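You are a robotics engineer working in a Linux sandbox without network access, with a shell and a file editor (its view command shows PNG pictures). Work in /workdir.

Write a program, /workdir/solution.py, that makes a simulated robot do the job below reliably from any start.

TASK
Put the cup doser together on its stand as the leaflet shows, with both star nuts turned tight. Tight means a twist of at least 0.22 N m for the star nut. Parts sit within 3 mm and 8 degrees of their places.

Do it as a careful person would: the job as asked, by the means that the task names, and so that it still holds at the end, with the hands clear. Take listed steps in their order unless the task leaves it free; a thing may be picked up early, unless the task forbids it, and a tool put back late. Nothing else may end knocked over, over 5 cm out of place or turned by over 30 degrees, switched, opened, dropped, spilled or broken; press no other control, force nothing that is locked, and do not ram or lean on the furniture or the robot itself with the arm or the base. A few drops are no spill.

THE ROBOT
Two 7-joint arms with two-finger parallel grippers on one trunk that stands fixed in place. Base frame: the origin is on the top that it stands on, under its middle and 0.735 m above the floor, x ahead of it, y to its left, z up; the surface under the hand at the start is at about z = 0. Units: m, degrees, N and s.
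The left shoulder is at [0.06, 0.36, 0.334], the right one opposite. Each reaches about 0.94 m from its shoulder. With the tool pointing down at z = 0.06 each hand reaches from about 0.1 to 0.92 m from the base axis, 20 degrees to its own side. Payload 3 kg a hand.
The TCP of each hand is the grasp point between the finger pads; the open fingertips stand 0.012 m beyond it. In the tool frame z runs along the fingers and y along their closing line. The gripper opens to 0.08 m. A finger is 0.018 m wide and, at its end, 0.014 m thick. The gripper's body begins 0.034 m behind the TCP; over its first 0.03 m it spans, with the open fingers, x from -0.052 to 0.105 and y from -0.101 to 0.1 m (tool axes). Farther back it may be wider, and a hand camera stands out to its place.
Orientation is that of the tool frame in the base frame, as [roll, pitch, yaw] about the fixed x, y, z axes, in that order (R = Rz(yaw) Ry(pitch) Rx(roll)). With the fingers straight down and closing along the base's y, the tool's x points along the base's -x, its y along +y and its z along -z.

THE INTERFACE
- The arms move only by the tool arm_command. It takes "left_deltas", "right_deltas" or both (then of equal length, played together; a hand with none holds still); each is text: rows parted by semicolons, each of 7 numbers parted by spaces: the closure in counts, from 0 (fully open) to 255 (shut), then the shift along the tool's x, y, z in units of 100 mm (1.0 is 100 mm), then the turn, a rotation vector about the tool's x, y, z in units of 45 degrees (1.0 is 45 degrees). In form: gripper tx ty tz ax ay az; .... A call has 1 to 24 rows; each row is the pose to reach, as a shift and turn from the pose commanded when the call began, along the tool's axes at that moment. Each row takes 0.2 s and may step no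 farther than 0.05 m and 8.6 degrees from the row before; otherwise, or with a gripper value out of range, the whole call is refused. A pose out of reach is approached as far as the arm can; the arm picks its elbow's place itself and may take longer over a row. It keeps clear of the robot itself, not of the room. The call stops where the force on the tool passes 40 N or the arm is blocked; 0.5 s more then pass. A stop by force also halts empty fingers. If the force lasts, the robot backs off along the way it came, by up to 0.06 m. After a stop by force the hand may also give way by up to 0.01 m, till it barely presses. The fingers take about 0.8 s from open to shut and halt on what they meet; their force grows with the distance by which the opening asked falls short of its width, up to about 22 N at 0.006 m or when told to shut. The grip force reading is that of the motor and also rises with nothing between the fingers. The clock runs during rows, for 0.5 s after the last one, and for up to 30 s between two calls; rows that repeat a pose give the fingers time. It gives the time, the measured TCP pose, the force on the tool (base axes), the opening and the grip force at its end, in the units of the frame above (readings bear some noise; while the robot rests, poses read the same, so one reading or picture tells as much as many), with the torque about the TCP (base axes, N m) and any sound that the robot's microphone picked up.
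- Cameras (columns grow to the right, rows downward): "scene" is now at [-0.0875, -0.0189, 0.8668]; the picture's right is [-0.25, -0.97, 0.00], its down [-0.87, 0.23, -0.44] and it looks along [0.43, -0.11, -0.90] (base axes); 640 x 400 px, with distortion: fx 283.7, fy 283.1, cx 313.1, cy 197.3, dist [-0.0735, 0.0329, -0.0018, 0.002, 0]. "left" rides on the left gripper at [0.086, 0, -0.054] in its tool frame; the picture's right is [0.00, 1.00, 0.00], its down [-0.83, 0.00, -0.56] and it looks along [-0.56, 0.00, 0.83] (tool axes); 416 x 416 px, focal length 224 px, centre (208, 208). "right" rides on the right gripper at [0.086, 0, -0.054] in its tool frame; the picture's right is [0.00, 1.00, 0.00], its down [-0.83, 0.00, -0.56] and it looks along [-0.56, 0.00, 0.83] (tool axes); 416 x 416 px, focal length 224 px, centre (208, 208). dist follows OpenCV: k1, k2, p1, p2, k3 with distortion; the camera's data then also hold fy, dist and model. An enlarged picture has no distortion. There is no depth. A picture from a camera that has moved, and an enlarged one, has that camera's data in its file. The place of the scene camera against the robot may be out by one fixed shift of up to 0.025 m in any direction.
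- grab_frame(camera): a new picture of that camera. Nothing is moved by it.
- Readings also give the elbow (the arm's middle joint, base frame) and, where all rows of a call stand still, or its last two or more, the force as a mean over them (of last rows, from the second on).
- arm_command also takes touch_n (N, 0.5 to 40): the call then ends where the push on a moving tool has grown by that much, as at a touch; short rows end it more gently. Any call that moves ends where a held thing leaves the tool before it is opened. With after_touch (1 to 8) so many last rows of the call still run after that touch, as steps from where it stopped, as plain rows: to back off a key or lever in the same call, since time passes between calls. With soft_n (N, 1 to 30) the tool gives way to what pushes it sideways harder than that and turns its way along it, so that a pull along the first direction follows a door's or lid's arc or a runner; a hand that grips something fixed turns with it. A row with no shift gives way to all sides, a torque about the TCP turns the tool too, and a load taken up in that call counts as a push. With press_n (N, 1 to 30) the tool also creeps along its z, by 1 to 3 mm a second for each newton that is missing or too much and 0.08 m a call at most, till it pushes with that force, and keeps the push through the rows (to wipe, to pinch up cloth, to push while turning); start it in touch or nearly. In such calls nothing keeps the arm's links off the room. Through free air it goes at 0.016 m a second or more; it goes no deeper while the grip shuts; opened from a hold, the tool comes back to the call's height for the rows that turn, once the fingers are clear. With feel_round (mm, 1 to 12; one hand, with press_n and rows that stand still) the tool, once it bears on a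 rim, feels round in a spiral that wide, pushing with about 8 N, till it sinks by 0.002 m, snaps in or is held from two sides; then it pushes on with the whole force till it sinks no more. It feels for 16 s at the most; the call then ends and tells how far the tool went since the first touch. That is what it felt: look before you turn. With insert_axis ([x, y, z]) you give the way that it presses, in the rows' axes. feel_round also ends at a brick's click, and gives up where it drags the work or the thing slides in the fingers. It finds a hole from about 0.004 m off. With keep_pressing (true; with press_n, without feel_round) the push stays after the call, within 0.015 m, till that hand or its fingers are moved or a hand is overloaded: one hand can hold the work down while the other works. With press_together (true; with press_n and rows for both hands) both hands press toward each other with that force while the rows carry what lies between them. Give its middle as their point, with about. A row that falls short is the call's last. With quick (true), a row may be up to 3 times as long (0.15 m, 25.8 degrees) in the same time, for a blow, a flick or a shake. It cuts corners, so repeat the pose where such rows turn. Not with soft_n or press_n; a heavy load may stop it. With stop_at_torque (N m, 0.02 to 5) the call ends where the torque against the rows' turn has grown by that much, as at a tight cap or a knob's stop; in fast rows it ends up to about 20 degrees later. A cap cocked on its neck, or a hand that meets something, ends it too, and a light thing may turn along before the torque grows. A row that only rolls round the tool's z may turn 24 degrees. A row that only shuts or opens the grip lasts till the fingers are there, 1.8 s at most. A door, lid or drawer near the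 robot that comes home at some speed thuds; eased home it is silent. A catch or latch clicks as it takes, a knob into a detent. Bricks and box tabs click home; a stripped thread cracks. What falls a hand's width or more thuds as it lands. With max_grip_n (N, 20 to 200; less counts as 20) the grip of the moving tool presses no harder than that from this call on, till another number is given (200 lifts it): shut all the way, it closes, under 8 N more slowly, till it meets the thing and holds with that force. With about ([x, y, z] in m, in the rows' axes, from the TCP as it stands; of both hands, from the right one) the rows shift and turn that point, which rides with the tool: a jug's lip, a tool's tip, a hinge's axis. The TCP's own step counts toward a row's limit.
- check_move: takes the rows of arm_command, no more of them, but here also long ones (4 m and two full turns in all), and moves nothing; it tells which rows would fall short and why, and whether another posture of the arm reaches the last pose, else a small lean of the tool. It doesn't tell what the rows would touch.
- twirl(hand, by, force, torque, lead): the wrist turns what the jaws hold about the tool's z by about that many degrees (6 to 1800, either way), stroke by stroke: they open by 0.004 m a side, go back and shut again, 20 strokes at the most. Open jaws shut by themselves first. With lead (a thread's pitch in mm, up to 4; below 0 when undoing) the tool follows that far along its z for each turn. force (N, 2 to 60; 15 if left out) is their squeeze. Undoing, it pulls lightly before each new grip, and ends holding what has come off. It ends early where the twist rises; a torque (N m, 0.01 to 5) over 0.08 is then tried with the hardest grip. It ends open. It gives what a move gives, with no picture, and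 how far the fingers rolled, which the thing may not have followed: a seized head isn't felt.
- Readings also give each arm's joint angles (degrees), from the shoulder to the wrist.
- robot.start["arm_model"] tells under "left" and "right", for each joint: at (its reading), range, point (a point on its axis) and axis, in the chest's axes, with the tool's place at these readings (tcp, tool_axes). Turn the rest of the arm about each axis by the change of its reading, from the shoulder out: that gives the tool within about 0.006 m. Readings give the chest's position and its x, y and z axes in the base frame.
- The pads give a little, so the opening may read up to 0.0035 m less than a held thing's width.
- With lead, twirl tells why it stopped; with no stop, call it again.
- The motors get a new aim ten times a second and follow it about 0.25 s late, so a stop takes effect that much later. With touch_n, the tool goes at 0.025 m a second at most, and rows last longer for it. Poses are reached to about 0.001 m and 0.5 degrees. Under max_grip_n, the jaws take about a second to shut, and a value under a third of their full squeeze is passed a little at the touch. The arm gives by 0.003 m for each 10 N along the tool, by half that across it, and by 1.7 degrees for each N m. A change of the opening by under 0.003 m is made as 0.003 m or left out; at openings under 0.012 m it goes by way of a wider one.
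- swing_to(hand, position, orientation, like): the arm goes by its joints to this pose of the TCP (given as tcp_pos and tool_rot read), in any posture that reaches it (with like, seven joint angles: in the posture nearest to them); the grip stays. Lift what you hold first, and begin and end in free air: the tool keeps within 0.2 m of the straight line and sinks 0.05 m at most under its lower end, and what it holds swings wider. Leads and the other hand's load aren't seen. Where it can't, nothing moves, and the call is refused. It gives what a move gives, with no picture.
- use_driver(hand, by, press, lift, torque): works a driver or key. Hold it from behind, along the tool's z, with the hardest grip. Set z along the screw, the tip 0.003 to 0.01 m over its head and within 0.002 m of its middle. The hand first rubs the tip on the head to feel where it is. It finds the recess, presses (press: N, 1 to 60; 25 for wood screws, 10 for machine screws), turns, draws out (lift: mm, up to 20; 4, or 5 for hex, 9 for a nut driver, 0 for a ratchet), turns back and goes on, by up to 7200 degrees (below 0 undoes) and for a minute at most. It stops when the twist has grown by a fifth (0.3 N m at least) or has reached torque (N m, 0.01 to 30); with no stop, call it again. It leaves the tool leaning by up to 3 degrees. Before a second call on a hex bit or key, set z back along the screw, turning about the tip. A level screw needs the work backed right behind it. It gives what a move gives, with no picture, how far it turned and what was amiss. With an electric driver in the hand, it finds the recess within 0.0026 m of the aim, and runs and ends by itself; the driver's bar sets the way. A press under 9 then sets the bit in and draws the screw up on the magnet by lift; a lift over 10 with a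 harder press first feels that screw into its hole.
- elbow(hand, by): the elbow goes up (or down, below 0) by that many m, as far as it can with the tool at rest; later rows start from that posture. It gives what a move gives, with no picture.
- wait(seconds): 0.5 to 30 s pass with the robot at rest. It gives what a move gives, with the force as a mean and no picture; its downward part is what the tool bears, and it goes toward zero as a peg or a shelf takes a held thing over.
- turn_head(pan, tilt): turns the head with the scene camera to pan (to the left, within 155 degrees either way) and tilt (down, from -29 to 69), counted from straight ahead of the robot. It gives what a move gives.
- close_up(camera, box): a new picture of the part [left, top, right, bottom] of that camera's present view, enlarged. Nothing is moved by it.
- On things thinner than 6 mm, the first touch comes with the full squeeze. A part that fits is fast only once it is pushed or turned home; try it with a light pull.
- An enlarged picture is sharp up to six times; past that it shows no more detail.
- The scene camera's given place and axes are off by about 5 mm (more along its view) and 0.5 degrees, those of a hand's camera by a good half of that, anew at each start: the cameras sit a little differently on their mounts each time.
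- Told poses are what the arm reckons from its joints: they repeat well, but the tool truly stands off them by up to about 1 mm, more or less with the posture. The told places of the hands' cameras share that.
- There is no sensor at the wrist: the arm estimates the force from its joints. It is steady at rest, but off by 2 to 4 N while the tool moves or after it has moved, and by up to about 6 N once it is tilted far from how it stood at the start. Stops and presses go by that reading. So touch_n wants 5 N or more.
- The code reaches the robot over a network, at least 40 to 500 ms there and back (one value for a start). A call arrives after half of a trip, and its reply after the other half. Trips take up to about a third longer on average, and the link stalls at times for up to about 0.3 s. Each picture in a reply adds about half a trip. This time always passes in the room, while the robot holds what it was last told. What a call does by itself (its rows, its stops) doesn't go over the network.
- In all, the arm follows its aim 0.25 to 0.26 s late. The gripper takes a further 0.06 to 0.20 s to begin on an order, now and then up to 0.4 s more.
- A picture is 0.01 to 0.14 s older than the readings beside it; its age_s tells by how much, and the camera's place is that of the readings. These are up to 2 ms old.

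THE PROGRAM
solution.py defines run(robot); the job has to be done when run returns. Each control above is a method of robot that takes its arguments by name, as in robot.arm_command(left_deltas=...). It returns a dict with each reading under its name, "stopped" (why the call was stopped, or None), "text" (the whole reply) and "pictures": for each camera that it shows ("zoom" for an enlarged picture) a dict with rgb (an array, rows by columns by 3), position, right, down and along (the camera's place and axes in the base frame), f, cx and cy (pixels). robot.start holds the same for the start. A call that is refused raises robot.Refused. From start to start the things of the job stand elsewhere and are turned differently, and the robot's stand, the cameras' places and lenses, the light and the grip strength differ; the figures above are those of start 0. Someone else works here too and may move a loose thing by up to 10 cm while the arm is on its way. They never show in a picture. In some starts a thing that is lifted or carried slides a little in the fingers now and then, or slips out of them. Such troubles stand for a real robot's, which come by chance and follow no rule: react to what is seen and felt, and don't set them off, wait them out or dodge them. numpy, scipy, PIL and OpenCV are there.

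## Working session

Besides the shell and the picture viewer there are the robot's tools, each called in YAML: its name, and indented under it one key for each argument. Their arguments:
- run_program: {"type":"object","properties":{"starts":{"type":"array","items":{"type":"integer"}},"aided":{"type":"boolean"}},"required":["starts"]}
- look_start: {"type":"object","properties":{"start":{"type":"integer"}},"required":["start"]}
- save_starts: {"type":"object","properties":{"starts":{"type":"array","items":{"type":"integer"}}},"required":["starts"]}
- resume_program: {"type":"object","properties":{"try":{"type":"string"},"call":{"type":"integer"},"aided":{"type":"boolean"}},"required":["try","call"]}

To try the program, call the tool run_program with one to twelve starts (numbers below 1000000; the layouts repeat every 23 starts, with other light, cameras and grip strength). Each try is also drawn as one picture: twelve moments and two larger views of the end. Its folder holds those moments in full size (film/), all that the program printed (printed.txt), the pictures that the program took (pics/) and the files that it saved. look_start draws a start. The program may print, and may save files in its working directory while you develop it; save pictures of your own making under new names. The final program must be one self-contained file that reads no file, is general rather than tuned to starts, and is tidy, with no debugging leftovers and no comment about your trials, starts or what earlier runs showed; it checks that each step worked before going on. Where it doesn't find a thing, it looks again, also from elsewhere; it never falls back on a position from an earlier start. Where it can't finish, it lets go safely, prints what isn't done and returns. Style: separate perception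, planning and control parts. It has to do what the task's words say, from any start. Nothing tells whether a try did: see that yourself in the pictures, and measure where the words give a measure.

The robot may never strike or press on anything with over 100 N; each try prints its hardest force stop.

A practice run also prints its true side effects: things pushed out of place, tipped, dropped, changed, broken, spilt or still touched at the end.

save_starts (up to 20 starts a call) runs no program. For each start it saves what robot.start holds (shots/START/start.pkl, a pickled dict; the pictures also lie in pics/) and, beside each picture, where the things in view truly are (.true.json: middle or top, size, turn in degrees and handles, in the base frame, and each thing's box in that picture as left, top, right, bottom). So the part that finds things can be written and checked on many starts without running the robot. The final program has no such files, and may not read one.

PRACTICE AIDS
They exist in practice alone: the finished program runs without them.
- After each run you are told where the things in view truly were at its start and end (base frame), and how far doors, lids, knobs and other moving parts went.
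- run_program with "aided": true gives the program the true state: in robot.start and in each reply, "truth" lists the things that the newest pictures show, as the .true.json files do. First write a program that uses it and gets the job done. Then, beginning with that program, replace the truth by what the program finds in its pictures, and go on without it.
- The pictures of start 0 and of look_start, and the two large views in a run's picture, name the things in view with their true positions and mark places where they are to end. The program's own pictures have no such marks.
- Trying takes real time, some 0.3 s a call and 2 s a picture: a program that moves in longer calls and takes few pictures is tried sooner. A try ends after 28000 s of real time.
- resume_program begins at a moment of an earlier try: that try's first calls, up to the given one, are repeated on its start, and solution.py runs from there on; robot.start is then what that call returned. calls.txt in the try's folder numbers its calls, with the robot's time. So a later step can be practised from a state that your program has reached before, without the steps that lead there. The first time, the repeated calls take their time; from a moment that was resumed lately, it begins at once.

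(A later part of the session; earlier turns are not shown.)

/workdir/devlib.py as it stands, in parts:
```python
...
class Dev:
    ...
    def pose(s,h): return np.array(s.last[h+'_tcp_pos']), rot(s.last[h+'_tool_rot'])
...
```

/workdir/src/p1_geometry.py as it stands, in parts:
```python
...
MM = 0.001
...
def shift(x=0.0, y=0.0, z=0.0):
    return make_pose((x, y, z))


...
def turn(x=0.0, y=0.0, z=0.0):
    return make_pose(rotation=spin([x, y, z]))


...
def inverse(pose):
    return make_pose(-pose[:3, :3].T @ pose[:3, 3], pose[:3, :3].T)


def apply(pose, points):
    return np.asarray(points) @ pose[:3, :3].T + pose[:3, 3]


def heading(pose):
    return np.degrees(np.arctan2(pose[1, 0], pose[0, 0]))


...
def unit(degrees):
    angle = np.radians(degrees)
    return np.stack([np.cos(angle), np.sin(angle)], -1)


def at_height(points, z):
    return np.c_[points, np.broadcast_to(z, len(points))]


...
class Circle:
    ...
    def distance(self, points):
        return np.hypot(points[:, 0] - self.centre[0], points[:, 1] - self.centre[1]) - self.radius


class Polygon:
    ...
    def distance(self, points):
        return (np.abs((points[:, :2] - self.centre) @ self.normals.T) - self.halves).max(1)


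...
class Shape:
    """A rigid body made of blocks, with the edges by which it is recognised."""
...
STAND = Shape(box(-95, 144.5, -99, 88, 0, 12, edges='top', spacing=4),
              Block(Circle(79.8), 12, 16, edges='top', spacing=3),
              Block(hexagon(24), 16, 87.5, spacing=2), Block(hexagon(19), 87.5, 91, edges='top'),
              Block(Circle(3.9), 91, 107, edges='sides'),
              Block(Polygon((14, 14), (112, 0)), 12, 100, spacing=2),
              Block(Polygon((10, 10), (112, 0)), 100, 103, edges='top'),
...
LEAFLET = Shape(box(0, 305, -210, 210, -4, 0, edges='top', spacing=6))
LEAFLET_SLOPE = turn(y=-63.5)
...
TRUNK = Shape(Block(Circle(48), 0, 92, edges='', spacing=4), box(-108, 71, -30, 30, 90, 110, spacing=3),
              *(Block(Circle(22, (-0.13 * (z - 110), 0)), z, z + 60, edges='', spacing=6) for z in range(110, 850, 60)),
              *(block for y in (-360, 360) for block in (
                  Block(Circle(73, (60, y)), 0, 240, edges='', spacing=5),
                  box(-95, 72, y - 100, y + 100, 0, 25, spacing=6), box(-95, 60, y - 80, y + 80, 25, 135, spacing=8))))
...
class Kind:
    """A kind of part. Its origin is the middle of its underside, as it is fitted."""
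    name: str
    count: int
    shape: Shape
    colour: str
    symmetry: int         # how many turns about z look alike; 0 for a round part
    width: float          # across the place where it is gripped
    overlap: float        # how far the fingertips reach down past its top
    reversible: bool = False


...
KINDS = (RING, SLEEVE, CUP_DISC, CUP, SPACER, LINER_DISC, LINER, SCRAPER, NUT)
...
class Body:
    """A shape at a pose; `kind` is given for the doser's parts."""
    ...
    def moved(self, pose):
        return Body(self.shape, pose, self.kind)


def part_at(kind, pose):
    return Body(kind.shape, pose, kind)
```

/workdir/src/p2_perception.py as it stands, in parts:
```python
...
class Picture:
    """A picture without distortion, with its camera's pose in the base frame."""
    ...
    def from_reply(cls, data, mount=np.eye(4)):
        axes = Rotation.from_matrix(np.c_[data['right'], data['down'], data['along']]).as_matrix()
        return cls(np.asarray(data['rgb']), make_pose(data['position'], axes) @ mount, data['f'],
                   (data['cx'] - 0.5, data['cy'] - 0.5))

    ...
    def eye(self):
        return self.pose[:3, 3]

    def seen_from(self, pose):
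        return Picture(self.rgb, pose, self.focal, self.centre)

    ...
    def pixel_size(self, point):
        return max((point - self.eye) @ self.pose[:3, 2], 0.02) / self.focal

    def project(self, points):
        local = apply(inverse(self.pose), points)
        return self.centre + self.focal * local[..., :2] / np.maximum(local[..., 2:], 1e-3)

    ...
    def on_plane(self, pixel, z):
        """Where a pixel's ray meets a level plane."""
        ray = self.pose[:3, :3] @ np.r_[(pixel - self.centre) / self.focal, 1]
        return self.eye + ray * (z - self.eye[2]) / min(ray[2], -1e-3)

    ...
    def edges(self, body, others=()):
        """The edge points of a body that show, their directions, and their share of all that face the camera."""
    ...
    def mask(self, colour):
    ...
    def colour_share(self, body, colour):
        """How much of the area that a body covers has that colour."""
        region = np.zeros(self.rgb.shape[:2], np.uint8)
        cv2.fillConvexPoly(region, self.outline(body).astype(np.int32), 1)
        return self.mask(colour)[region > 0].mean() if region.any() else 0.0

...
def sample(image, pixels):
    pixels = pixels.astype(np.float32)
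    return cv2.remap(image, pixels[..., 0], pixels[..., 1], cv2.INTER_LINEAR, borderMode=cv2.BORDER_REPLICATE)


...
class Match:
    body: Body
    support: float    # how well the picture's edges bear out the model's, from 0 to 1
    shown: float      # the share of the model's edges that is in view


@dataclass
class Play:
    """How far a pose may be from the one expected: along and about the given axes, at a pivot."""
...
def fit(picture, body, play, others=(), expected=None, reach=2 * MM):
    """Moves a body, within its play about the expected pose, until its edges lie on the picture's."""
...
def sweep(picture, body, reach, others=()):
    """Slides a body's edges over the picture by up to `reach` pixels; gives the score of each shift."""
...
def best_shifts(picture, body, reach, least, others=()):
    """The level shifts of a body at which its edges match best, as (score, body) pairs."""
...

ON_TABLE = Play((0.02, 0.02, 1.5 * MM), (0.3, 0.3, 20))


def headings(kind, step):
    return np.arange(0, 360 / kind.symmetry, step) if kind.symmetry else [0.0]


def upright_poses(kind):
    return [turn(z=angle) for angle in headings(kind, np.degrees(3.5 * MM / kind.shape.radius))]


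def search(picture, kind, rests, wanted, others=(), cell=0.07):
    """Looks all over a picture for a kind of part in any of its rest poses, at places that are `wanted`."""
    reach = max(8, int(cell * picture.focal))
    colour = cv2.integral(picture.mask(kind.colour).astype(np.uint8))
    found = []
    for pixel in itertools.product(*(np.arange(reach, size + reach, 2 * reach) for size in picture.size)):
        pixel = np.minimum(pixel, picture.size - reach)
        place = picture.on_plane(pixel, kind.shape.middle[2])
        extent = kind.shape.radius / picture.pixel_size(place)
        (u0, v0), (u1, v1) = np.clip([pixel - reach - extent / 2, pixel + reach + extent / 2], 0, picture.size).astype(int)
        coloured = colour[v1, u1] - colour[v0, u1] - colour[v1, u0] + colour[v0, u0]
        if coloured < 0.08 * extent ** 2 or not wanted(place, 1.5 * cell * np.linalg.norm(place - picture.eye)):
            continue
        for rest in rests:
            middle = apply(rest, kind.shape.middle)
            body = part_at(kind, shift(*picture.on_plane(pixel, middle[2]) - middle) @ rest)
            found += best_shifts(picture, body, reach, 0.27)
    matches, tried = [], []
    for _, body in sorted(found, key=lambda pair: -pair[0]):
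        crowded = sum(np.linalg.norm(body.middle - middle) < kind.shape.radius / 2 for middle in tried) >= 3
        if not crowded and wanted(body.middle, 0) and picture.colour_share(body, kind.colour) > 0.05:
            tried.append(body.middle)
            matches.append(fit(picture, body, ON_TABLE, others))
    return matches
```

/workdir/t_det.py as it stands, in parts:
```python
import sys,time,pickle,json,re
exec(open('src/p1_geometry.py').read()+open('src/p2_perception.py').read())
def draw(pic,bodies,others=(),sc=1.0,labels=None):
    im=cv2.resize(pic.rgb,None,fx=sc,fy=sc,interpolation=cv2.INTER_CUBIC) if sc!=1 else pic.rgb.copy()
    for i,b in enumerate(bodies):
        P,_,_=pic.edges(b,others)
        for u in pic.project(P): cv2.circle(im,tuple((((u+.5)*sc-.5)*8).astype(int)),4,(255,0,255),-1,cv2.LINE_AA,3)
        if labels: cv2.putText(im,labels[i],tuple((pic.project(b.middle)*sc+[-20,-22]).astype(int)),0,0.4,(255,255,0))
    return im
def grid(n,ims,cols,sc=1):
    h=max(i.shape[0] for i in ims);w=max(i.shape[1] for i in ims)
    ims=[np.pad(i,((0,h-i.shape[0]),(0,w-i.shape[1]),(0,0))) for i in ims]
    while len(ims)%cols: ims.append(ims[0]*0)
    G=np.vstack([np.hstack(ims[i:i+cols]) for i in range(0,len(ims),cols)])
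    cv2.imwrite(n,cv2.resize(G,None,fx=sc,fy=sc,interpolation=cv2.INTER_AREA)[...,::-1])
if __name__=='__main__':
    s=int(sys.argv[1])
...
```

View /workdir/v/a.png

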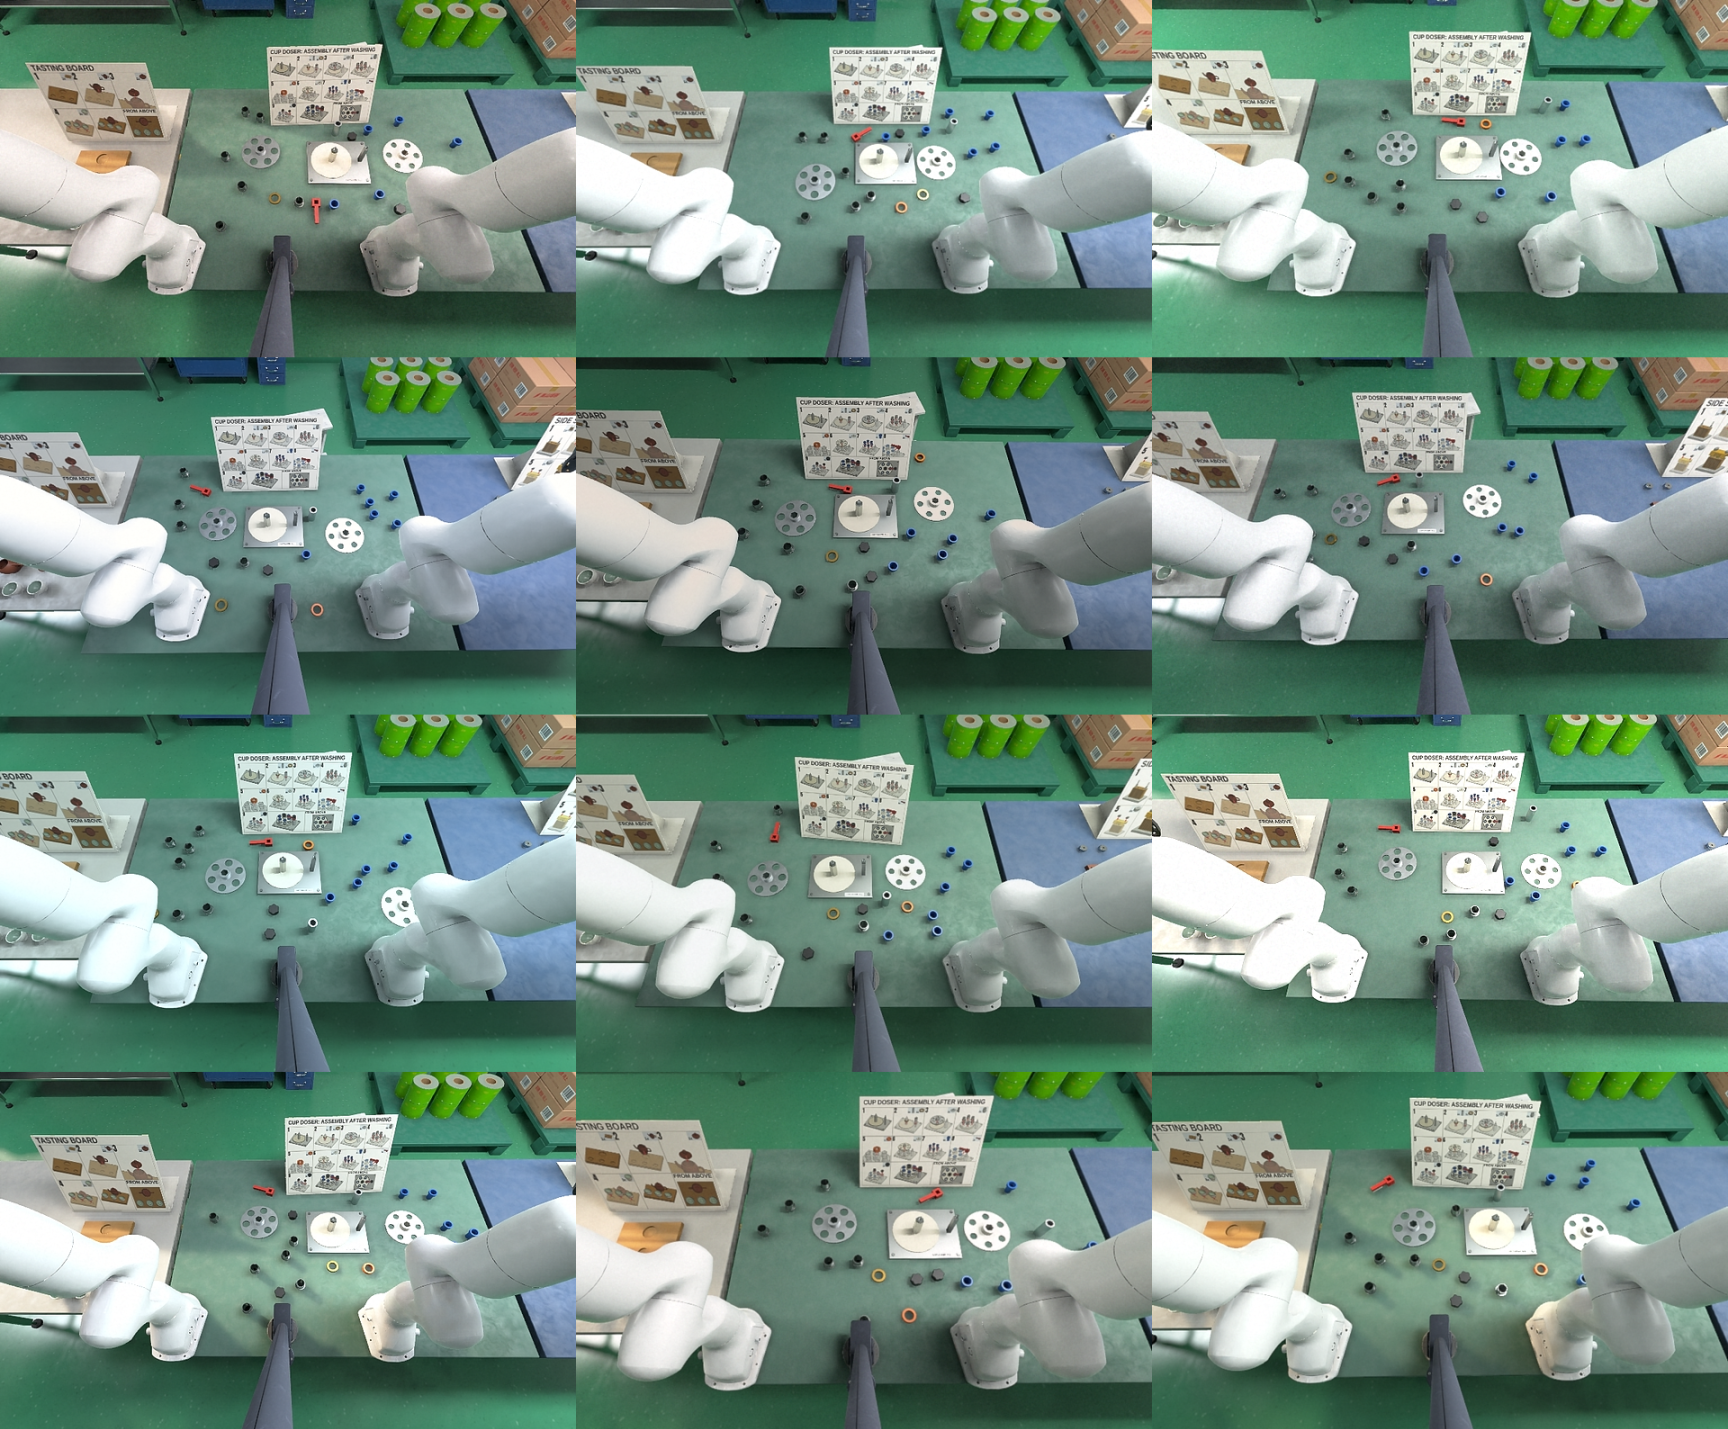

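```bash
cd /workdir && python3 - <<'E'
import pickle,numpy as np
L=pickle.load(open('runs/005_start8/log.pkl','rb'))
for i,e in enumerate(L): print(i,e['cam'],e['tag'],np.round(e['pic']['position'],3),round(e['pic']['f']),e['state'][e['cam']+'_tool_rot'] if e['cam']!='scene' else '',end=' | ')
print()
print({k:v for k,v in L[3]['pic'].items() if k!='rgb'}); print(L[3]['state'])
L=pickle.load(open('runs/006_start8/log.pkl','rb'))
for i,e in enumerate(L): print(i,e['cam'],e['tag'],np.round(e['pic']['position'],3),round(e['pic']['f']),end=' | ')
S=pickle.load(open('shots/3/start.pkl','rb')); print(S.keys()); print({k:v for k,v in S['pictures']['left'].items() if k!='rgb'},S['left_tcp_pos'],S['left_tool_rot'])
E
```

```text
0 right stand [ 0.377 -0.166  0.312] 224 [-179.9, -33.9, 180.0] | 1 right shaft [ 0.377 -0.166  0.312] 864 [-179.9, -33.9, 180.0] | 2 right post [ 0.377 -0.166  0.312] 864 [-179.9, -33.9, 180.0] | 3 right stand [ 0.254 -0.166  0.244] 224 [-180.0, 0.1, 179.9] | 4 right shaft [ 0.254 -0.166  0.244] 765 [-180.0, 0.1, 179.9] | 5 right post [ 0.254 -0.166  0.244] 765 [-180.0, 0.1, 179.9] | 6 right stand [ 0.193 -0.166  0.208] 224 [-180.0, 17.0, -179.9] | 7 right shaft [ 0.193 -0.166  0.208] 812 [-180.0, 17.0, -179.9] | 8 right post [ 0.193 -0.166  0.208] 819 [-180.0, 17.0, -179.9] | 9 right stand [ 0.28  -0.275  0.221] 224 [177.8, 7.8, -135.3] | 10 right shaft [ 0.28  -0.275  0.221] 834 [177.8, 7.8, -135.3] | 11 right post [ 0.28  -0.275  0.221] 640 [177.8, 7.8, -135.3] | 12 right stand [ 0.39  -0.341  0.238] 224 [177.1, 9.9, -90.5] | 13 right shaft [ 0.39  -0.341  0.238] 973 [177.1, 9.9, -90.5] | 14 right post [ 0.39  -0.341  0.238] 702 [177.1, 9.9, -90.5] | 15 right stand [ 0.28  -0.058  0.221] 224 [-177.9, 7.9, 135.3] | 16 right shaft [ 0.28  -0.058  0.221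] 662 [-177.9, 7.9, 135.3] | 17 right post [ 0.28  -0.058  0.221] 857 [-177.9, 7.9, 135.3] | 18 right stand [0.39  0.008 0.237] 224 [-176.9, 10.0, 90.6] | 19 right shaft [0.39  0.008 0.237] 735 [-176.9, 10.0, 90.6] | 20 right post [0.39  0.008 0.237] 1015 [-176.9, 10.0, 90.6] | 21 right ldisc [ 0.404 -0.39   0.23 ] 497 [-180.0, -37.1, -179.7] | 22 right ldisc [ 0.29  -0.391  0.187] 467 [179.9, -2.8, -179.8] | 23 right ldisc [ 0.246 -0.482  0.166] 534 [176.8, 13.0, -156.1] | 24 right spacer [ 0.362 -0.491  0.224] 1334 [-172.6, -45.1, 160.5] | 25 right spacer [ 0.247 -0.464  0.204] 1334 [-174.7, -11.2, 164.8] | 26 right spacer [ 0.149 -0.59   0.188] 1334 [176.4, 12.7, -155.8] | 27 right liner [ 0.477 -0.64   0.218] 1139 [-172.8, -45.1, 160.8] | 28 right liner [ 0.36  -0.613  0.186] 1153 [-174.6, -11.3, 164.9] | 29 right liner [ 0.262 -0.737  0.179] 1334 [176.8, 13.0, -155.9] | 30 right sleeve [ 0.67  -0.461  0.188] 610 [-173.3, -41.7, 161.1] | 31 right sleeve [ 0.555 -0.435  0.149] 543 [-174.7, -7.9, 165.2] | 32 right sleeve [ 0.529 -0.283  0.112] 672 [-170.5, 22.1, 129.2] | 33 right nut [ 0.271 -0.211  0.212] 1228 [-172.9, -41.6, 161.0] | 34 right nut [ 0.162 -0.185  0.184] 1073 [-174.7, -9.3, 164.6] | 35 right nut [ 0.226 -0.082  0.15 ] 1167 [-163.9, 6.6, 125.1] | 36 right cup [ 0.291 -0.196  0.223] 1334 [154.8, -38.4, -125.6] | 37 right cup [ 0.105 -0.114  0.187] 1197 [-179.9, -0.2, -179.7] | 38 right cup [0.226 0.09  0.159] 1334 [-176.9, 22.1, 95.1] | 39 right ring [ 0.202 -0.046  0.227] 1297 [175.9, -36.4, -163.8] | 40 right ring [ 0.091 -0.071  0.19 ] 1297 [176.3, -2.2, -166.1] | 41 right ring [0.155 0.153 0.162] 1334 [-174.6, 17.8, 111.8] | 
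{'position': array([ 0.2544, -0.1664,  0.2436]), 'right': array([ 1.8e-03,  1.0e+00, -3.0e-04]), 'down': array([ 0.8261, -0.0014,  0.5635]), 'along': array([ 0.5635, -0.0013, -0.8261]), 'f': 224.4, 'cx': 208.0, 'cy': 208.0, 'age_s': 0.044}
{'stopped': None, 't': 10.3, 'left_tcp_pos': [0.3499, 0.5003, 0.3997], 'left_tool_rot': [179.8, 0.1, 179.8], 'left_ft_force': [0.4, -1.3, -2.0], 'left_mean force': [0.46, -1.16, -1.89], 'left_wrist_torque': [0.25, -0.03, -0.03], 'left_width': 0.08, 'left_gripper_force': 0.1, 'left_joint angles': [-27.2, -43.8, 1.1, 147.8, 0.6, 75.8, -26.7], 'left_elbow': [-0.0812, 0.2861, 0.6191], 'right_tcp_pos': [0.3394, -0.1665, 0.188], 'right_tool_rot': [-180.0, 0.1, 179.9], 'right_ft_force': [1.1, 0.6, -0.1], 'right_mean force': [0.84, 0.41, -0.18], 'right_wrist_torque': [0.2, 0.15, -0.02], 'right_width': 0.08, 'right_gripper_force': 0.1, 'right_joint angles': [18.2, -22.6, 19.1, 165.6, 12.1, 36.4, 26.2], 'right_elbow': [0.0052, -0.35, 0.6559], "right joints allow a turn about the tool's z of": [130.0, -290.0], 'chest position': [-0.0001, 0.0001, 0.334], 'chest axes': [[1.0, 0.0, 0.0], [0.0, 1.0, 0.0], [0.0, 0.0, 1.0]], 'head pan, tilt': [-5.8, 62.5]}
0 left cdisc [0.426 0.188 0.264] 549 | 1 left cdisc [0.304 0.187 0.196] 481 | 2 left cdisc [0.385 0.427 0.189] 658 | 3 left scraper [0.595 0.235 0.232] 765 | 4 left scraper [0.484 0.235 0.194] 747 | 5 left scraper [0.326 0.235 0.144] 1037 | 6 left scraper [0.527 0.426 0.162] 881 | 7 left scraper [0.526 0.044 0.162] 873 | 8 left cup [0.49  0.418 0.233] 1279 | 9 left cup [0.378 0.418 0.194] 1228 | 10 left cup [0.394 0.154 0.135] 1334 | 11 right nut [ 0.528 -0.212  0.263] 1334 | 12 right nut [0.49  0.011 0.208] 1334 | 13 right sleeve [ 0.596 -0.376  0.28 ] 1037 | 14 right sleeve [ 0.543 -0.573  0.233] 1245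 | 15 right sleeve [ 0.483 -0.377  0.216] 1037 | 16 right gripper [ 0.381 -0.21   0.37 ] 489 | 17 right gripper [ 0.381 -0.21   0.37 ] 489 | 18 right gripper [ 0.381 -0.21   0.37 ] 489 | 19 right gripper [ 0.381 -0.21   0.37 ] 489 | 20 right gripper [ 0.381 -0.21   0.37 ] 1153 | 21 right gripper [ 0.381 -0.21   0.37 ] 1153 | 22 right gripper [ 0.381 -0.21   0.37 ] 224 | 23 right gripper [ 0.381 -0.21   0.37 ] 1153 | 24 left leaflet [0.66  0.414 0.315] 224 | 25 left leaflet [0.381 0.135 0.383] 224 | 26 right mast [ 0.286 -0.031  0.319] 224 | dict_keys(['stopped', 'text', 't', 'left_tcp_pos', 'left_tool_rot', 'left_ft_force', 'left_wrist_torque', 'left_width', 'left_gripper_force', 'left_joint angles', 'left_elbow', 'right_tcp_pos', 'right_tool_rot', 'right_ft_force', 'right_wrist_torque', 'right_width', 'right_gripper_force', 'right_joint angles', 'right_elbow', 'chest position', 'chest axes', 'head pan, tilt', 'pictures', 'arm_model'])
{'position': array([0.2401, 0.4635, 0.4172]), 'right': array([ 0.0016,  1.    , -0.0015]), 'down': array([ 8.275e-01, -5.000e-04,  5.614e-01]), 'along': array([ 0.5614, -0.0022, -0.8275]), 'f': 224.4, 'cx': 208.0, 'cy': 208.0, 'age_s': 0.046} [0.3263, 0.4634, 0.3627] [-179.9, -0.1, 179.9]
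```

```bash
cd /workdir && python3 - <<'E'
import re
s=open('src/p2_perception.py').read()
i=s.index("ON_TABLE = ")
s=s[:i]+'''ON_TABLE = Play((0.02, 0.02, 1.5 * MM), (0.3, 0.3, 20))


def headings(kind, step):
    return np.arange(0, 360 / kind.symmetry, step) if kind.symmetry else [0.0]


def upright_poses(kind):
    return [turn(z=angle) for angle in headings(kind, np.degrees(3.5 * MM / kind.shape.radius))]


def anywhere(place, slack):
    return np.hypot(place[0] - 0.1, max(abs(place[1]) - 0.36, 0)) < 0.9 + slack and place[0] > -0.15 - slack


def search(picture, kind, rests, wanted=anywhere, others=(), cell=0.07, play=ON_TABLE):
    """Looks all over a picture for a kind of thing in any of its rest poses, at places that are `wanted`."""
    reach = max(8, int(cell * picture.focal))
    colour = cv2.integral(picture.mask(kind.colour).astype(np.uint8))
    found = []
    for pixel in itertools.product(*(np.arange(reach, size + reach, 2 * reach) for size in picture.size)):
        pixel = np.minimum(pixel, picture.size - reach)
        place = picture.on_plane(pixel, apply(rests[0], kind.shape.middle)[2])
        extent = kind.shape.radius / picture.pixel_size(place)
        (u0, v0), (u1, v1) = np.clip([pixel - reach - extent / 2, pixel + reach + extent / 2], 0, picture.size).astype(int)
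        coloured = colour[v1, u1] - colour[v0, u1] - colour[v1, u0] + colour[v0, u0]
        if coloured < 0.08 * extent ** 2 or not wanted(place, 1.5 * cell * np.linalg.norm(place - picture.eye)):
            continue
        for rest in rests:
            middle = apply(rest, kind.shape.middle)
            body = part_at(kind, shift(*picture.on_plane(pixel, middle[2]) - middle) @ rest)
            found += best_shifts(picture, body, reach, 0.27)
    matches, tried = [], []
    for _, body in sorted(found, key=lambda pair: -pair[0]):
        crowded = sum(np.linalg.norm(body.middle - middle) < kind.shape.radius / 2 for middle in tried) >= 3
        if not crowded and wanted(body.middle, 0) and picture.colour_share(body, kind.colour) > 0.05:
            tried.append(body.middle)
            match = fit(picture, body, play, others)
            match.colour = picture.colour_share(match.body, kind.colour)
            matches.append(match)
    return sorted(matches, key=lambda match: -match.support)


def overlap(a, b):
    """Whether two bodies claim the same room."""
    if np.linalg.norm(a.middle - b.middle) > a.shape.radius + b.shape.radius:
        return False
    return any(one.shape.distance(apply(inverse(one.pose), np.vstack([other.surface, other.middle]))).min() < -3 * MM
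               for one, other in ((a, b), (b, a)))


def best_apart(matches, taken=()):
    """Keeps, of the matches that claim the same room, the one that is best borne out."""
    kept = []
    for match in sorted(matches, key=lambda match: -match.support * min(1, 0.4 + match.shown)):
        if not any(overlap(match.body, body) for body in [*taken, *(other.body for other in kept)]):
            kept.append(match)
    return kept


def find_stand(overview):
    """Finds the stand by its round pad, then by the whole of it."""
    pads = best_apart(search(overview, Kind('pad', 1, Shape(STAND.blocks[1]), 'pale'), [np.eye(4)]))
    matches = []
    for pad in pads[:5]:
        turned = [Body(STAND, shift(*pad.body.pose[:3, 3]) @ turn(z=angle)) for angle in range(0, 360, 3)]
        best = max(turned, key=lambda body: sweep(overview, body, 1).max())
        matches.append(fit(overview, best, Play((0.02, 0.02, 0.01), (0.3, 0.3, 20))))
    return max(matches, key=lambda match: match.support, default=None)


def find_leaflets(overview):
    rests = [turn(z=angle) @ LEAFLET_SLOPE for angle in range(-40, 41, 4)]
    matches = search(overview, Kind('leaflet', 1, LEAFLET, 'pale'), rests, play=Play((0.05, 0.05, 0.005), (1, 1, 20)))
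    return best_apart(matches)
'''
s=s.replace("    shown: float      # the share of the model's edges that is in view\n","    shown: float      # the share of the model's edges that is in view\n    colour: float = 1.0\n")
open('src/p2_perception.py','w').write(s)
s=open('src/p1_geometry.py').read()
s=s.replace("symmetry: int         # how","symmetry: int = 1     # how").replace("width: float          # across","width: float = 0.0    # across").replace("overlap: float        # how","overlap: float = 0.0  # how")
open('src/p1_geometry.py','w').write(s)
E
cat > t_stand.py <<'E'
exec(open('t_det.py').read().split("if __name__")[0])
ims=[]
for s in range(12):
    L=pickle.load(open(f'runs/007_start{s}/log.pkl','rb'))
    ov=Picture.from_reply(L[0]['pic']); t=time.time()
    m=find_stand(ov); t1=time.time(); lf=find_leaflets(ov)
    print(s,m.body.pose[:3,3].round(3),round(heading(m.body.pose),1),round(m.support,2),round(t1-t,1),round(time.time()-t1,1),[(l.body.pose[:3,3].round(3).tolist(),round(heading(l.body.pose)),round(float(l.support),2),round(float(l.colour),2)) for l in lf[:4]])
    ims.append(draw(ov,[m.body]+[l.body for l in lf[:2]])[:300])
grid('v/a.png',ims,3,0.9)
E
python3 t_stand.py
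```

```text
0 [ 0.38  -0.188 -0.006] -90.5 0.67 1.6 3.8 [([0.563, -0.154, -0.004], 2, 0.88, 0.97), ([0.563, -0.154, -0.004], 2, 0.88, 0.96), ([0.563, -0.154, -0.004], 2, 0.88, 0.96), ([0.479, 0.692, -0.007], 0, 0.63, 0.72)]
1 [ 0.382 -0.078 -0.015] -90.2 0.69 1.7 4.1 [([0.573, -0.097, -0.008], 0, 0.92, 0.98), ([0.573, -0.097, -0.008], 0, 0.92, 0.97), ([0.573, -0.097, -0.008], 0, 0.92, 0.98), ([0.474, 0.802, -0.004], -1, 0.52, 0.79)]
2 [ 0.398 -0.097 -0.008] -90.4 0.66 1.8 3.4 [([0.591, -0.117, -0.003], -1, 0.94, 0.97), ([0.591, -0.117, -0.003], -1, 0.94, 0.97), ([0.591, -0.117, -0.003], -1, 0.94, 0.97), ([0.486, 0.777, 0.007], -1, 0.65, 0.76)]
3 [ 0.348  0.068 -0.007] -89.5 0.75 1.8 3.8 [([0.524, 0.06, -0.002], 1, 0.84, 0.97), ([0.524, 0.06, -0.002], 1, 0.84, 0.98), ([0.524, 0.06, -0.002], 1, 0.84, 0.97), ([0.532, 1.102, -0.002], -23, 0.49, 0.78)]
4 [ 0.398  0.002 -0.021] -90.8 0.79 1.7 3.5 [([0.567, 0.012, -0.016], -1, 0.81, 0.97), ([0.568, 0.011, -0.016], -2, 0.75, 0.97), ([0.562, 0.016, -0.016], -4, 0.65, 0.97), ([0.483, 0.865, 0.004], -1, 0.54, 0.75)]
5 [0.401 0.112 0.005] -89.8 0.69 1.6 3.5 [([0.598, 0.093, 0.007], -1, 0.91, 0.98), ([0.598, 0.093, 0.007], -1, 0.91, 0.97), ([0.598, 0.093, 0.007], -1, 0.91, 0.97), ([0.503, 1.002, 0.006], -1, 0.53, 0.76)]
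6 [ 0.394  0.004 -0.005] -89.5 0.76 1.6 3.5 [([0.579, -0.035, -0.002], 1, 0.93, 0.96), ([0.579, -0.035, -0.002], 1, 0.93, 0.95), ([0.579, -0.035, -0.002], 1, 0.93, 0.95), ([0.485, 0.875, 0.0], 0, 0.58, 0.8)]
7 [ 0.387  0.099 -0.021] -90.1 0.74 1.6 3.8 [([0.55, 0.037, -0.018], -6, 0.84, 0.97), ([0.55, 0.037, -0.018], -6, 0.84, 0.97), ([0.542, 0.042, -0.016], -7, 0.67, 0.96), ([0.471, -1.041, 0.0], 21, 0.53, 0.63)]
8 [ 0.399 -0.12  -0.008] -90.3 0.62 1.6 3.6 [([0.597, -0.11, -0.004], 0, 0.93, 0.97), ([0.597, -0.11, -0.004], 0, 0.91, 0.97), ([0.597, -0.11, -0.004], 0, 0.88, 0.97), ([0.477, 0.746, 0.003], 1, 0.6, 0.74)]
9 [ 0.392 -0.187 -0.01 ] -90.0 0.67 1.7 3.8 [([0.582, -0.22, -0.008], 3, 0.89, 0.97), ([0.582, -0.22, -0.008], 3, 0.89, 0.97), ([0.582, -0.22, -0.008], 3, 0.88, 0.97), ([0.484, 0.683, -0.007], 0, 0.6, 0.75)]
10 [ 0.369 -0.195 -0.003] -89.9 0.66 1.8 3.3 [([0.562, -0.212, 0.001], 1, 0.91, 0.97), ([0.562, -0.212, 0.001], 1, 0.91, 0.98), ([0.57, -0.227, -0.009], 3, 0.58, 0.98), ([0.459, 0.687, 0.002], 0, 0.56, 0.73)]
11 [ 0.388 -0.199 -0.015] -89.7 0.68 1.7 3.3 [([0.572, -0.122, -0.011], -2, 0.87, 0.97), ([0.572, -0.122, -0.011], -2, 0.87, 0.97), ([0.572, -0.122, -0.011], -2, 0.84, 0.97), ([0.465, 0.814, -0.002], 1, 0.53, 0.79)]
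```

```bash
cd /workdir && python3 - <<'E'
s=open('src/p2_perception.py').read()
s=s.replace('''    if np.linalg.norm(a.middle - b.middle) > a.shape.radius + b.shape.radius:
        return False
    return any(''','''    distance = np.linalg.norm(a.middle - b.middle)
    if distance > a.shape.radius + b.shape.radius:
        return False
    return distance < min(a.shape.radius, b.shape.radius) / 2 or any(
        ''').replace('''< -3 * MM
               for one, other''','''< -3 * MM
        for one, other''')
open('src/p2_perception.py','w').write(s)
E
cat > t_parts.py <<'E'
exec(open('t_det.py').read().split("if __name__")[0])
def one(s):
    L=pickle.load(open(f'runs/007_start{s}/log.pkl','rb'))
    ov=Picture.from_reply(L[0]['pic']); t=time.time()
    st=find_stand(ov).body; tiles=[Picture.from_reply(e['pic']) for e in L[1:9]]
    tile=max(tiles,key=lambda p:p.edges(st)[2])
    st=fit(tile,st,Play((.02,.02,.02),(.3,.3,5)),reach=6*MM).body
    C=shift(z=-st.pose[2,3]); st=st.moved(C@st.pose)
    ov=ov.seen_from(C@ov.pose); tiles=[p.seen_from(C@p.pose) for p in tiles]
    lf=[m for m in find_leaflets(ov) if m.support>.5 and m.colour>.7]
    fixed=[st,Body(TRUNK,np.eye(4))]+[m.body for m in lf]
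    M=[]
    for p in tiles:
        for k in KINDS: M+=search(p,k,upright_poses(k),others=fixed)
    K=best_apart([m for m in M if m.support>0.3],fixed)
    out=f'{s} t={time.time()-t:.0f} leaflets {len(lf)}\n'
    for k in KINDS:
        out+=f'   {k.name}: '+' '.join(f'{m.support:.2f}/{m.colour:.2f}'+(f'/s{m.shown:.1f}' if m.shown<.95 else '') for m in K if m.body.kind is k)+'\n'
    pickle.dump(dict(stand=st.pose,leaf=[m.body.pose for m in lf],parts=[(m.body.kind.name,m.body.pose,m.support,m.colour,m.shown) for m in K]),open(f'v/det{s}.pkl','wb'))
    cv2.imwrite(f'v/det{s}.png',draw(ov,[m.body for m in K],sc=2.5,labels=[f'{m.body.kind.name.split()[-1][:3]}{m.support*100:.0f}' for m in K])[50:800,250:1450,::-1])
    return out
if __name__=='__main__':
    from multiprocessing import Pool
    cv2.setNumThreads(1)
    with Pool(2) as P:
        for o in P.imap(one,[int(a) for a in sys.argv[1:]]): print(o,end='')
E
OMP_NUM_THREADS=1 python3 t_parts.py 0 1 2 3 4 5 6 7 8 9 10 11
```

```text
0 t=32 leaflets 2
   thrust ring: 
   post sleeve: 
   cup disc: 
   dosing cup: 
   dose spacer: 
   liner disc: 
   cup liner: 
   scraper: 
   star nut: 
1 t=31 leaflets 3
   thrust ring: 
   post sleeve: 
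   cup disc: 
   dosing cup: 
   dose spacer: 
   liner disc: 
   cup liner: 
   scraper: 
   star nut: 
2 t=29 leaflets 3
   thrust ring: 
   post sleeve: 
   cup disc: 
   dosing cup: 
   dose spacer: 
   liner disc: 
   cup liner: 
   scraper: 
   star nut: 
3 t=33 leaflets 1
   thrust ring: 
   post sleeve: 
   cup disc: 
   dosing cup: 
   dose spacer: 
   liner disc: 
   cup liner: 
   scraper: 
   star nut: 
4 t=32 leaflets 3
   thrust ring: 
   post sleeve: 
   cup disc: 
   dosing cup: 
   dose spacer: 
   liner disc: 
   cup liner: 
   scraper: 
   star nut: 
5 t=30 leaflets 1
   thrust ring: 
   post sleeve: 
   cup disc: 
   dosing cup: 
   dose spacer: 
   liner disc: 
   cup liner: 
   scraper: 
   star nut: 
6 t=28 leaflets 3
   thrust ring: 
   post sleeve: 
   cup disc: 
   dosing cup: 
   dose spacer: 
   liner disc: 
   cup liner: 
   scraper: 
   star nut: 
7 t=32 leaflets 2
   thrust ring: 
   post sleeve: 
   cup disc: 
   dosing cup: 
   dose spacer: 
   liner disc: 
   cup liner: 
   scraper: 
   star nut: 
8 t=30 leaflets 2
   thrust ring: 
   post sleeve: 
   cup disc: 
   dosing cup: 
   dose spacer: 
   liner disc: 
   cup liner: 
   scraper: 
   star nut: 
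9 t=30 leaflets 2
   thrust ring: 
   post sleeve: 
   cup disc: 
   dosing cup: 
   dose spacer: 
   liner disc: 
   cup liner: 
   scraper: 
   star nut: 
10 t=27 leaflets 3
   thrust ring: 
   post sleeve: 
   cup disc: 
   dosing cup: 
   dose spacer: 
   liner disc: 
   cup liner: 
   scraper: 
   star nut: 
11 t=29 leaflets 3
   thrust ring: 
   post sleeve: 
   cup disc: 
   dosing cup: 
   dose spacer: 
   liner disc: 
   cup liner: 
   scraper: 
   star nut: 
```

```bash
cd /workdir && sed -i 's/for z in range(110, 850, 60))/for z in range(110, 660, 60))/' src/p1_geometry.py && OMP_NUM_THREADS=1 python3 t_parts.py 0 1 2 3 4 5 6 7 8 9 10 11
```

```text
0 t=43 leaflets 2
   thrust ring: 0.88/0.65 0.37/0.66
   post sleeve: 0.61/0.26 0.41/0.10 0.40/0.13 0.42/0.22/s0.4 0.32/0.56/s0.9 0.32/0.05 0.33/0.10/s0.1
   cup disc: 0.82/0.74
   dosing cup: 0.70/0.55 0.62/0.59 0.62/0.53 0.59/0.68 0.57/0.57 0.53/0.53
   dose spacer: 0.90/0.39/s0.1
   liner disc: 0.86/0.91
   cup liner: 0.82/0.86 0.79/0.88 0.79/0.88 0.75/0.68 0.75/0.63
   scraper: 0.73/0.73 0.48/0.39
   star nut: 0.61/0.98 0.70/0.27/s0.3 0.35/0.70/s0.7 0.31/0.24 0.44/0.03/s0.3
1 t=40 leaflets 3
   thrust ring: 0.91/0.09 0.34/0.99 0.46/0.49/s0.2
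   post sleeve: 0.82/0.23 0.40/0.10 0.40/0.09 0.38/0.13
   cup disc: 0.90/0.72/s0.9
   dosing cup: 0.64/0.57 0.63/0.57 0.63/0.56 0.62/0.55 0.62/0.47 0.60/0.55 0.35/0.08 0.34/0.13/s0.1
   dose spacer: 0.88/0.63/s0.9
   liner disc: 0.84/0.84
   cup liner: 0.78/0.90 0.77/0.89 0.77/0.88 0.75/0.89 0.75/0.88 0.74/0.94
   scraper: 0.79/0.72 0.55/0.42 0.50/0.39 0.33/0.36
   star nut: 0.63/0.91 0.61/0.22 0.43/0.22 0.43/0.06/s0.7 0.37/0.11/s0.6 0.32/0.12/s0.7 0.31/0.98 0.30/0.05
2 t=43 leaflets 3
   thrust ring: 0.83/0.62
   post sleeve: 0.79/0.20 0.35/0.11 0.33/0.09 0.33/0.13
   cup disc: 0.89/0.70
   dosing cup: 0.57/0.46 0.57/0.41 0.57/0.45 0.56/0.41/s0.8 0.55/0.46 0.52/0.50 0.41/0.15
   dose spacer: 0.88/0.78
   liner disc: 0.86/0.84
   cup liner: 0.81/0.88 0.79/0.91 0.79/0.91 0.75/0.71 0.72/0.91
   scraper: 0.80/0.68 0.64/0.45/s0.8 0.60/0.35 0.36/0.34
   star nut: 0.59/0.17 0.58/0.15 0.71/0.14/s0.2 0.38/0.12/s0.6 0.57/0.05/s0.1
3 t=43 leaflets 1
   thrust ring: 0.92/0.59
   post sleeve: 0.79/0.20 0.33/0.28/s0.9 0.32/0.17
   cup disc: 0.90/0.75/s0.7
   dosing cup: 0.66/0.49 0.63/0.53 0.62/0.54 0.61/0.53
   dose spacer: 0.83/0.44/s0.4 0.38/0.40 0.35/0.08
   liner disc: 0.89/0.84/s0.9 0.72/0.76/s0.0
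   cup liner: 0.84/0.94 0.84/0.93 0.83/0.94/s0.9 0.82/0.94 0.82/0.93 0.81/0.94
   scraper: 0.84/0.73 0.60/0.42 0.57/0.43 0.56/0.40 0.33/0.37
   star nut: 0.66/0.13 0.54/0.97 0.70/0.17/s0.2 0.40/0.28 0.37/0.26 0.35/0.05 0.34/0.08 0.33/0.05 0.33/0.95 0.32/0.18 0.31/0.67 0.31/0.55
4 t=41 leaflets 3
   thrust ring: 0.92/0.62
   post sleeve: 0.75/0.32 0.38/0.05 0.31/0.34
   cup disc: 0.92/0.71/s0.6
   dosing cup: 0.72/0.61/s0.6 0.70/0.63/s0.8 0.65/0.55 0.65/0.55 0.62/0.62 0.62/0.59 0.35/0.11
   dose spacer: 0.90/0.78
   liner disc: 0.87/0.82
   cup liner: 0.82/0.91 0.78/0.86 0.76/0.63 0.76/0.69 0.75/0.93
   scraper: 0.81/0.67/s0.9 0.56/0.34/s0.9 0.47/0.42/s0.7
   star nut: 0.74/0.13/s0.7 0.68/0.12 0.75/0.25/s0.2 0.36/0.23 0.57/0.07/s0.2 0.32/0.27 0.32/0.05 0.31/0.27/s0.6 0.47/0.04/s0.2 0.42/0.05/s0.2
5 t=34 leaflets 1
   thrust ring: 0.78/0.62
   post sleeve: 0.67/0.14 0.38/0.10 0.36/0.07
   cup disc: 0.84/0.71
   dosing cup: 0.65/0.52/s0.9 0.52/0.46 0.51/0.51 0.33/0.10 0.31/0.09
   dose spacer: 0.85/0.27
   liner disc: 0.87/0.84
   cup liner: 0.80/0.96/s0.8 0.77/0.91 0.74/0.89 0.73/0.89 0.73/0.92 0.71/0.91
   scraper: 0.78/0.73 0.63/0.48/s0.8 0.57/0.38 0.50/0.49 0.33/0.37 0.31/0.10/s0.9
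   star nut: 0.48/0.98 0.48/0.96 0.36/0.26 0.58/0.08/s0.2 0.32/0.04
6 t=35 leaflets 3
   thrust ring: 
   post sleeve: 0.84/0.30 0.41/0.10 0.37/0.35 0.35/0.08 0.33/0.05 0.31/0.06
   cup disc: 0.92/0.66
   dosing cup: 0.65/0.49 0.64/0.51 0.63/0.51 0.63/0.53 0.62/0.56 0.59/0.42 0.62/0.07/s0.2 0.53/0.09/s0.2
   dose spacer: 0.89/0.65
   liner disc: 0.65/0.68/s0.6 0.44/0.78/s0.1
   cup liner: 0.84/0.93 0.83/0.93 0.83/0.96 0.80/0.94 0.79/0.90 0.79/0.96
   scraper: 0.85/0.66 0.68/0.41/s0.9 0.61/0.32 0.62/0.51/s0.5
   star nut: 0.65/0.18 0.62/0.26 0.68/0.17/s0.3 0.48/0.04/s0.5 0.33/0.05 0.34/0.05/s0.5
7 t=37 leaflets 2
   thrust ring: 0.92/0.62
   post sleeve: 0.76/0.24 0.74/0.40/s0.3
   cup disc: 0.90/0.70
   dosing cup: 0.67/0.57 0.62/0.56 0.60/0.58 0.57/0.49 0.39/0.31 0.36/0.13 0.35/0.11
   dose spacer: 0.91/0.24
   liner disc: 0.88/0.83 0.60/0.75/s0.1
   cup liner: 0.81/0.89 0.81/0.91 0.79/0.91 0.78/0.84 0.80/0.61/s0.5 0.71/0.57
   scraper: 0.84/0.72 0.60/0.39 0.57/0.41 0.55/0.38 0.34/0.39
   star nut: 0.62/0.20 0.55/0.99 0.71/0.13/s0.1 0.31/0.35
8 t=34 leaflets 2
   thrust ring: 0.94/0.65
   post sleeve: 0.80/0.25 0.39/0.13 0.39/0.12 0.39/0.12
   cup disc: 0.90/0.73
   dosing cup: 0.71/0.58/s0.6 0.68/0.60 0.61/0.54 0.60/0.56 0.58/0.58 0.54/0.53
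   dose spacer: 0.48/0.26/s0.3 0.48/0.24/s0.2
   liner disc: 0.81/0.84 0.78/0.81/s0.0
   cup liner: 0.80/0.85 0.78/0.88 0.77/0.88 0.77/0.84 0.74/0.63
   scraper: 0.79/0.67 0.55/0.45 0.55/0.36 0.50/0.45
   star nut: 0.62/0.22 0.61/0.97 0.44/0.24 0.60/0.12/s0.2
9 t=35 leaflets 2
   thrust ring: 0.93/0.11 0.44/1.00
   post sleeve: 0.89/0.25/s0.5 0.49/0.11 0.44/0.12 0.62/0.05/s0.3 0.41/0.11 0.40/0.13 0.34/0.11/s0.1
   cup disc: 0.92/0.70
   dosing cup: 0.72/0.50 0.70/0.60 0.68/0.45 0.66/0.57 0.65/0.51 0.57/0.66 0.32/0.72/s0.8
   dose spacer: 0.92/0.28 0.89/0.17/s0.1 0.86/0.13/s0.1
   liner disc: 0.79/0.83
   cup liner: 0.84/0.92 0.83/0.90 0.82/0.89 0.79/0.86
   scraper: 0.81/0.71 0.57/0.46 0.54/0.39 0.54/0.45 0.40/0.41/s0.8
   star nut: 0.70/0.95 0.63/0.97 0.43/0.33/s0.6 0.32/0.04
10 t=29 leaflets 3
   thrust ring: 0.92/0.66 0.30/1.00
   post sleeve: 0.55/0.18 0.31/0.12
   cup disc: 0.91/0.74
   dosing cup: 0.64/0.59/s0.7 0.60/0.63 0.59/0.55 0.56/0.53 0.53/0.57
   dose spacer: 0.85/0.63
   liner disc: 0.88/0.85 0.72/0.84/s0.1
   cup liner: 0.82/0.91 0.73/0.61 0.35/0.31
   scraper: 0.79/0.84/s0.7 0.62/0.45 0.50/0.40 0.33/0.36
   star nut: 0.58/0.20 0.58/0.20 0.36/0.21 0.44/0.16/s0.1
11 t=32 leaflets 3
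   thrust ring: 0.91/0.63 0.37/1.00
   post sleeve: 0.71/0.27 0.40/0.12 0.40/0.11 0.39/0.08 0.37/0.14 0.46/0.12/s0.2 0.40/0.03/s0.1
   cup disc: 0.90/0.71
   dosing cup: 0.68/0.64 0.66/0.49/s0.9 0.64/0.69 0.63/0.47 0.62/0.55 0.59/0.64 0.50/0.05/s0.2
   dose spacer: 0.92/0.32
   liner disc: 0.86/0.86/s0.5
   cup liner: 0.83/0.88 0.82/0.89 0.82/0.90 0.81/0.90
   scraper: 0.79/0.71 0.52/0.39 0.51/0.47 0.47/0.47
   star nut: 0.66/0.18 0.60/0.21 0.52/0.06/s0.3 0.30/0.24/s0.9
```

```bash
cd /workdir && cat > /tmp/a.py <<'E'
exec(open('t_det.py').read().split("if __name__")[0])
KN={k.name:k for k in KINDS}
rows=[]
for s in range(12):
    L=pickle.load(open(f'runs/007_start{s}/log.pkl','rb')); D=pickle.load(open(f'v/det{s}.pkl','rb'))
    ov=Picture.from_reply(L[0]['pic']); tiles=[Picture.from_reply(e['pic']) for e in L[1:9]]
    st=find_stand(ov).body; tile=max(tiles,key=lambda p:p.edges(st)[2]); st=fit(tile,st,Play((.02,.02,.02),(.3,.3,5)),reach=6*MM).body
    C=shift(z=-st.pose[2,3]); tiles=[p.seen_from(C@p.pose) for p in tiles]
    row=[];txt=''
    for name,n in (('thrust ring',1),('dose spacer',1),('star nut',3),('post sleeve',2),('dosing cup',2),('scraper',2)):
        P=[p for p in D['parts'] if p[0]==name][:n]
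        for j in range(n):
            im=np.zeros((110,110,3),np.uint8)
            if j<len(P):
                b=part_at(KN[name],P[j][1]); t=min(tiles,key=lambda p:np.abs((p.project(b.middle)-p.centre)/p.size).max())
                u=t.project(b.middle); im=cv2.resize(cv2.getRectSubPix(t.rgb,(80,80),tuple(u.astype(float))),(110,110),interpolation=cv2.INTER_CUBIC)
                cv2.putText(im,f'{P[j][2]:.2f} {P[j][3]:.2f}',(2,10),0,.38,(255,255,0))
                if j==0 and name in('thrust ring','dose spacer','star nut'):
                    pts=apply(b.pose,at_height(unit(np.arange(0,360,30))*(0.018 if name!='star nut' else .008),b.shape.height))
                    hsv=cv2.cvtColor(np.median(sample(t.smooth,t.project(pts)[None])[0],0)[None,None]/255,cv2.COLOR_RGB2HSV)[0,0]
                    H=cv2.cvtColor(t.smooth/255,cv2.COLOR_RGB2HSV); g=(H[...,0]>80)&(H[...,0]<185)&(H[...,1]>.12)
                    txt+=f' {name[-4:]} {hsv.astype(float).round(2)} tbl {np.median(H[g],0).astype(float).round(2)}'
            row.append(im)
    print(s,txt); rows+=row
grid('v/a.png',rows,11)
E
python3 /tmp/a.py
```

```text
0  ring [134.11   0.18   0.5 ] tbl [139.14   0.21   0.4 ] acer [24.36  0.04  0.88] tbl [139.14   0.21   0.4 ]  nut [131.95   0.18   0.51] tbl [139.14   0.21   0.4 ]
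1  ring [159.85   0.26   0.54] tbl [158.97   0.26   0.46] acer [160.61   0.24   0.54] tbl [158.97   0.26   0.46]  nut [1.9397e+02 9.0000e-02 6.1000e-01] tbl [158.97   0.26   0.46]
2  ring [44.26  0.57  0.46] tbl [153.47   0.26   0.45] acer [154.86   0.28   0.48] tbl [153.47   0.26   0.45]  nut [154.98   0.27   0.5 ] tbl [153.47   0.26   0.45]
3  ring [43.05  0.55  0.51] tbl [170.59   0.26   0.43] acer [161.21   0.25   0.36] tbl [170.59   0.26   0.43]  nut [169.14   0.26   0.49] tbl [170.59   0.26   0.43]
4  ring [156.65   0.24   0.42] tbl [155.86   0.26   0.32] acer [1.86e+02 7.00e-02 4.90e-01] tbl [155.86   0.26   0.32]  nut [156.3    0.25   0.4 ] tbl [155.86   0.26   0.32]
5  ring [43.9   0.59  0.37] tbl [158.54   0.26   0.37] acer [160.57   0.24   0.47] tbl [158.54   0.26   0.37]  nut [1.9726e+02 8.0000e-02 2.0000e-01] tbl [158.54   0.26   0.37]
6  acer [1.909e+02 1.500e-01 6.700e-01] tbl [165.76   0.31   0.48]  nut [166.99   0.3    0.55] tbl [165.76   0.31   0.48]
7  ring [151.99   0.26   0.5 ] tbl [152.12   0.26   0.42] acer [153.02   0.27   0.5 ] tbl [152.12   0.26   0.42]  nut [153.12   0.27   0.5 ] tbl [152.12   0.26   0.42]
8  ring [151.14   0.23   0.6 ] tbl [148.43   0.24   0.5 ] acer [216.4   0.    1. ] tbl [148.43   0.24   0.5 ]  nut [150.92   0.23   0.6 ] tbl [148.43   0.24   0.5 ]
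9  ring [143.87   0.22   0.63] tbl [150.55   0.27   0.4 ] acer [142.95   0.21   0.63] tbl [150.55   0.27   0.4 ]  nut [145.04   0.23   0.63] tbl [150.55   0.27   0.4 ]
10  ring [153.16   0.24   0.47] tbl [150.13   0.23   0.45] acer [150.61   0.22   0.46] tbl [150.13   0.23   0.45]  nut [152.84   0.23   0.47] tbl [150.13   0.23   0.45]
11  ring [111.29   0.21   0.36] tbl [140.05   0.23   0.5 ] acer [136.41   0.22   0.54] tbl [140.05   0.23   0.5 ]  nut [144.9    0.24   0.52] tbl [140.05   0.23   0.5 ]
```

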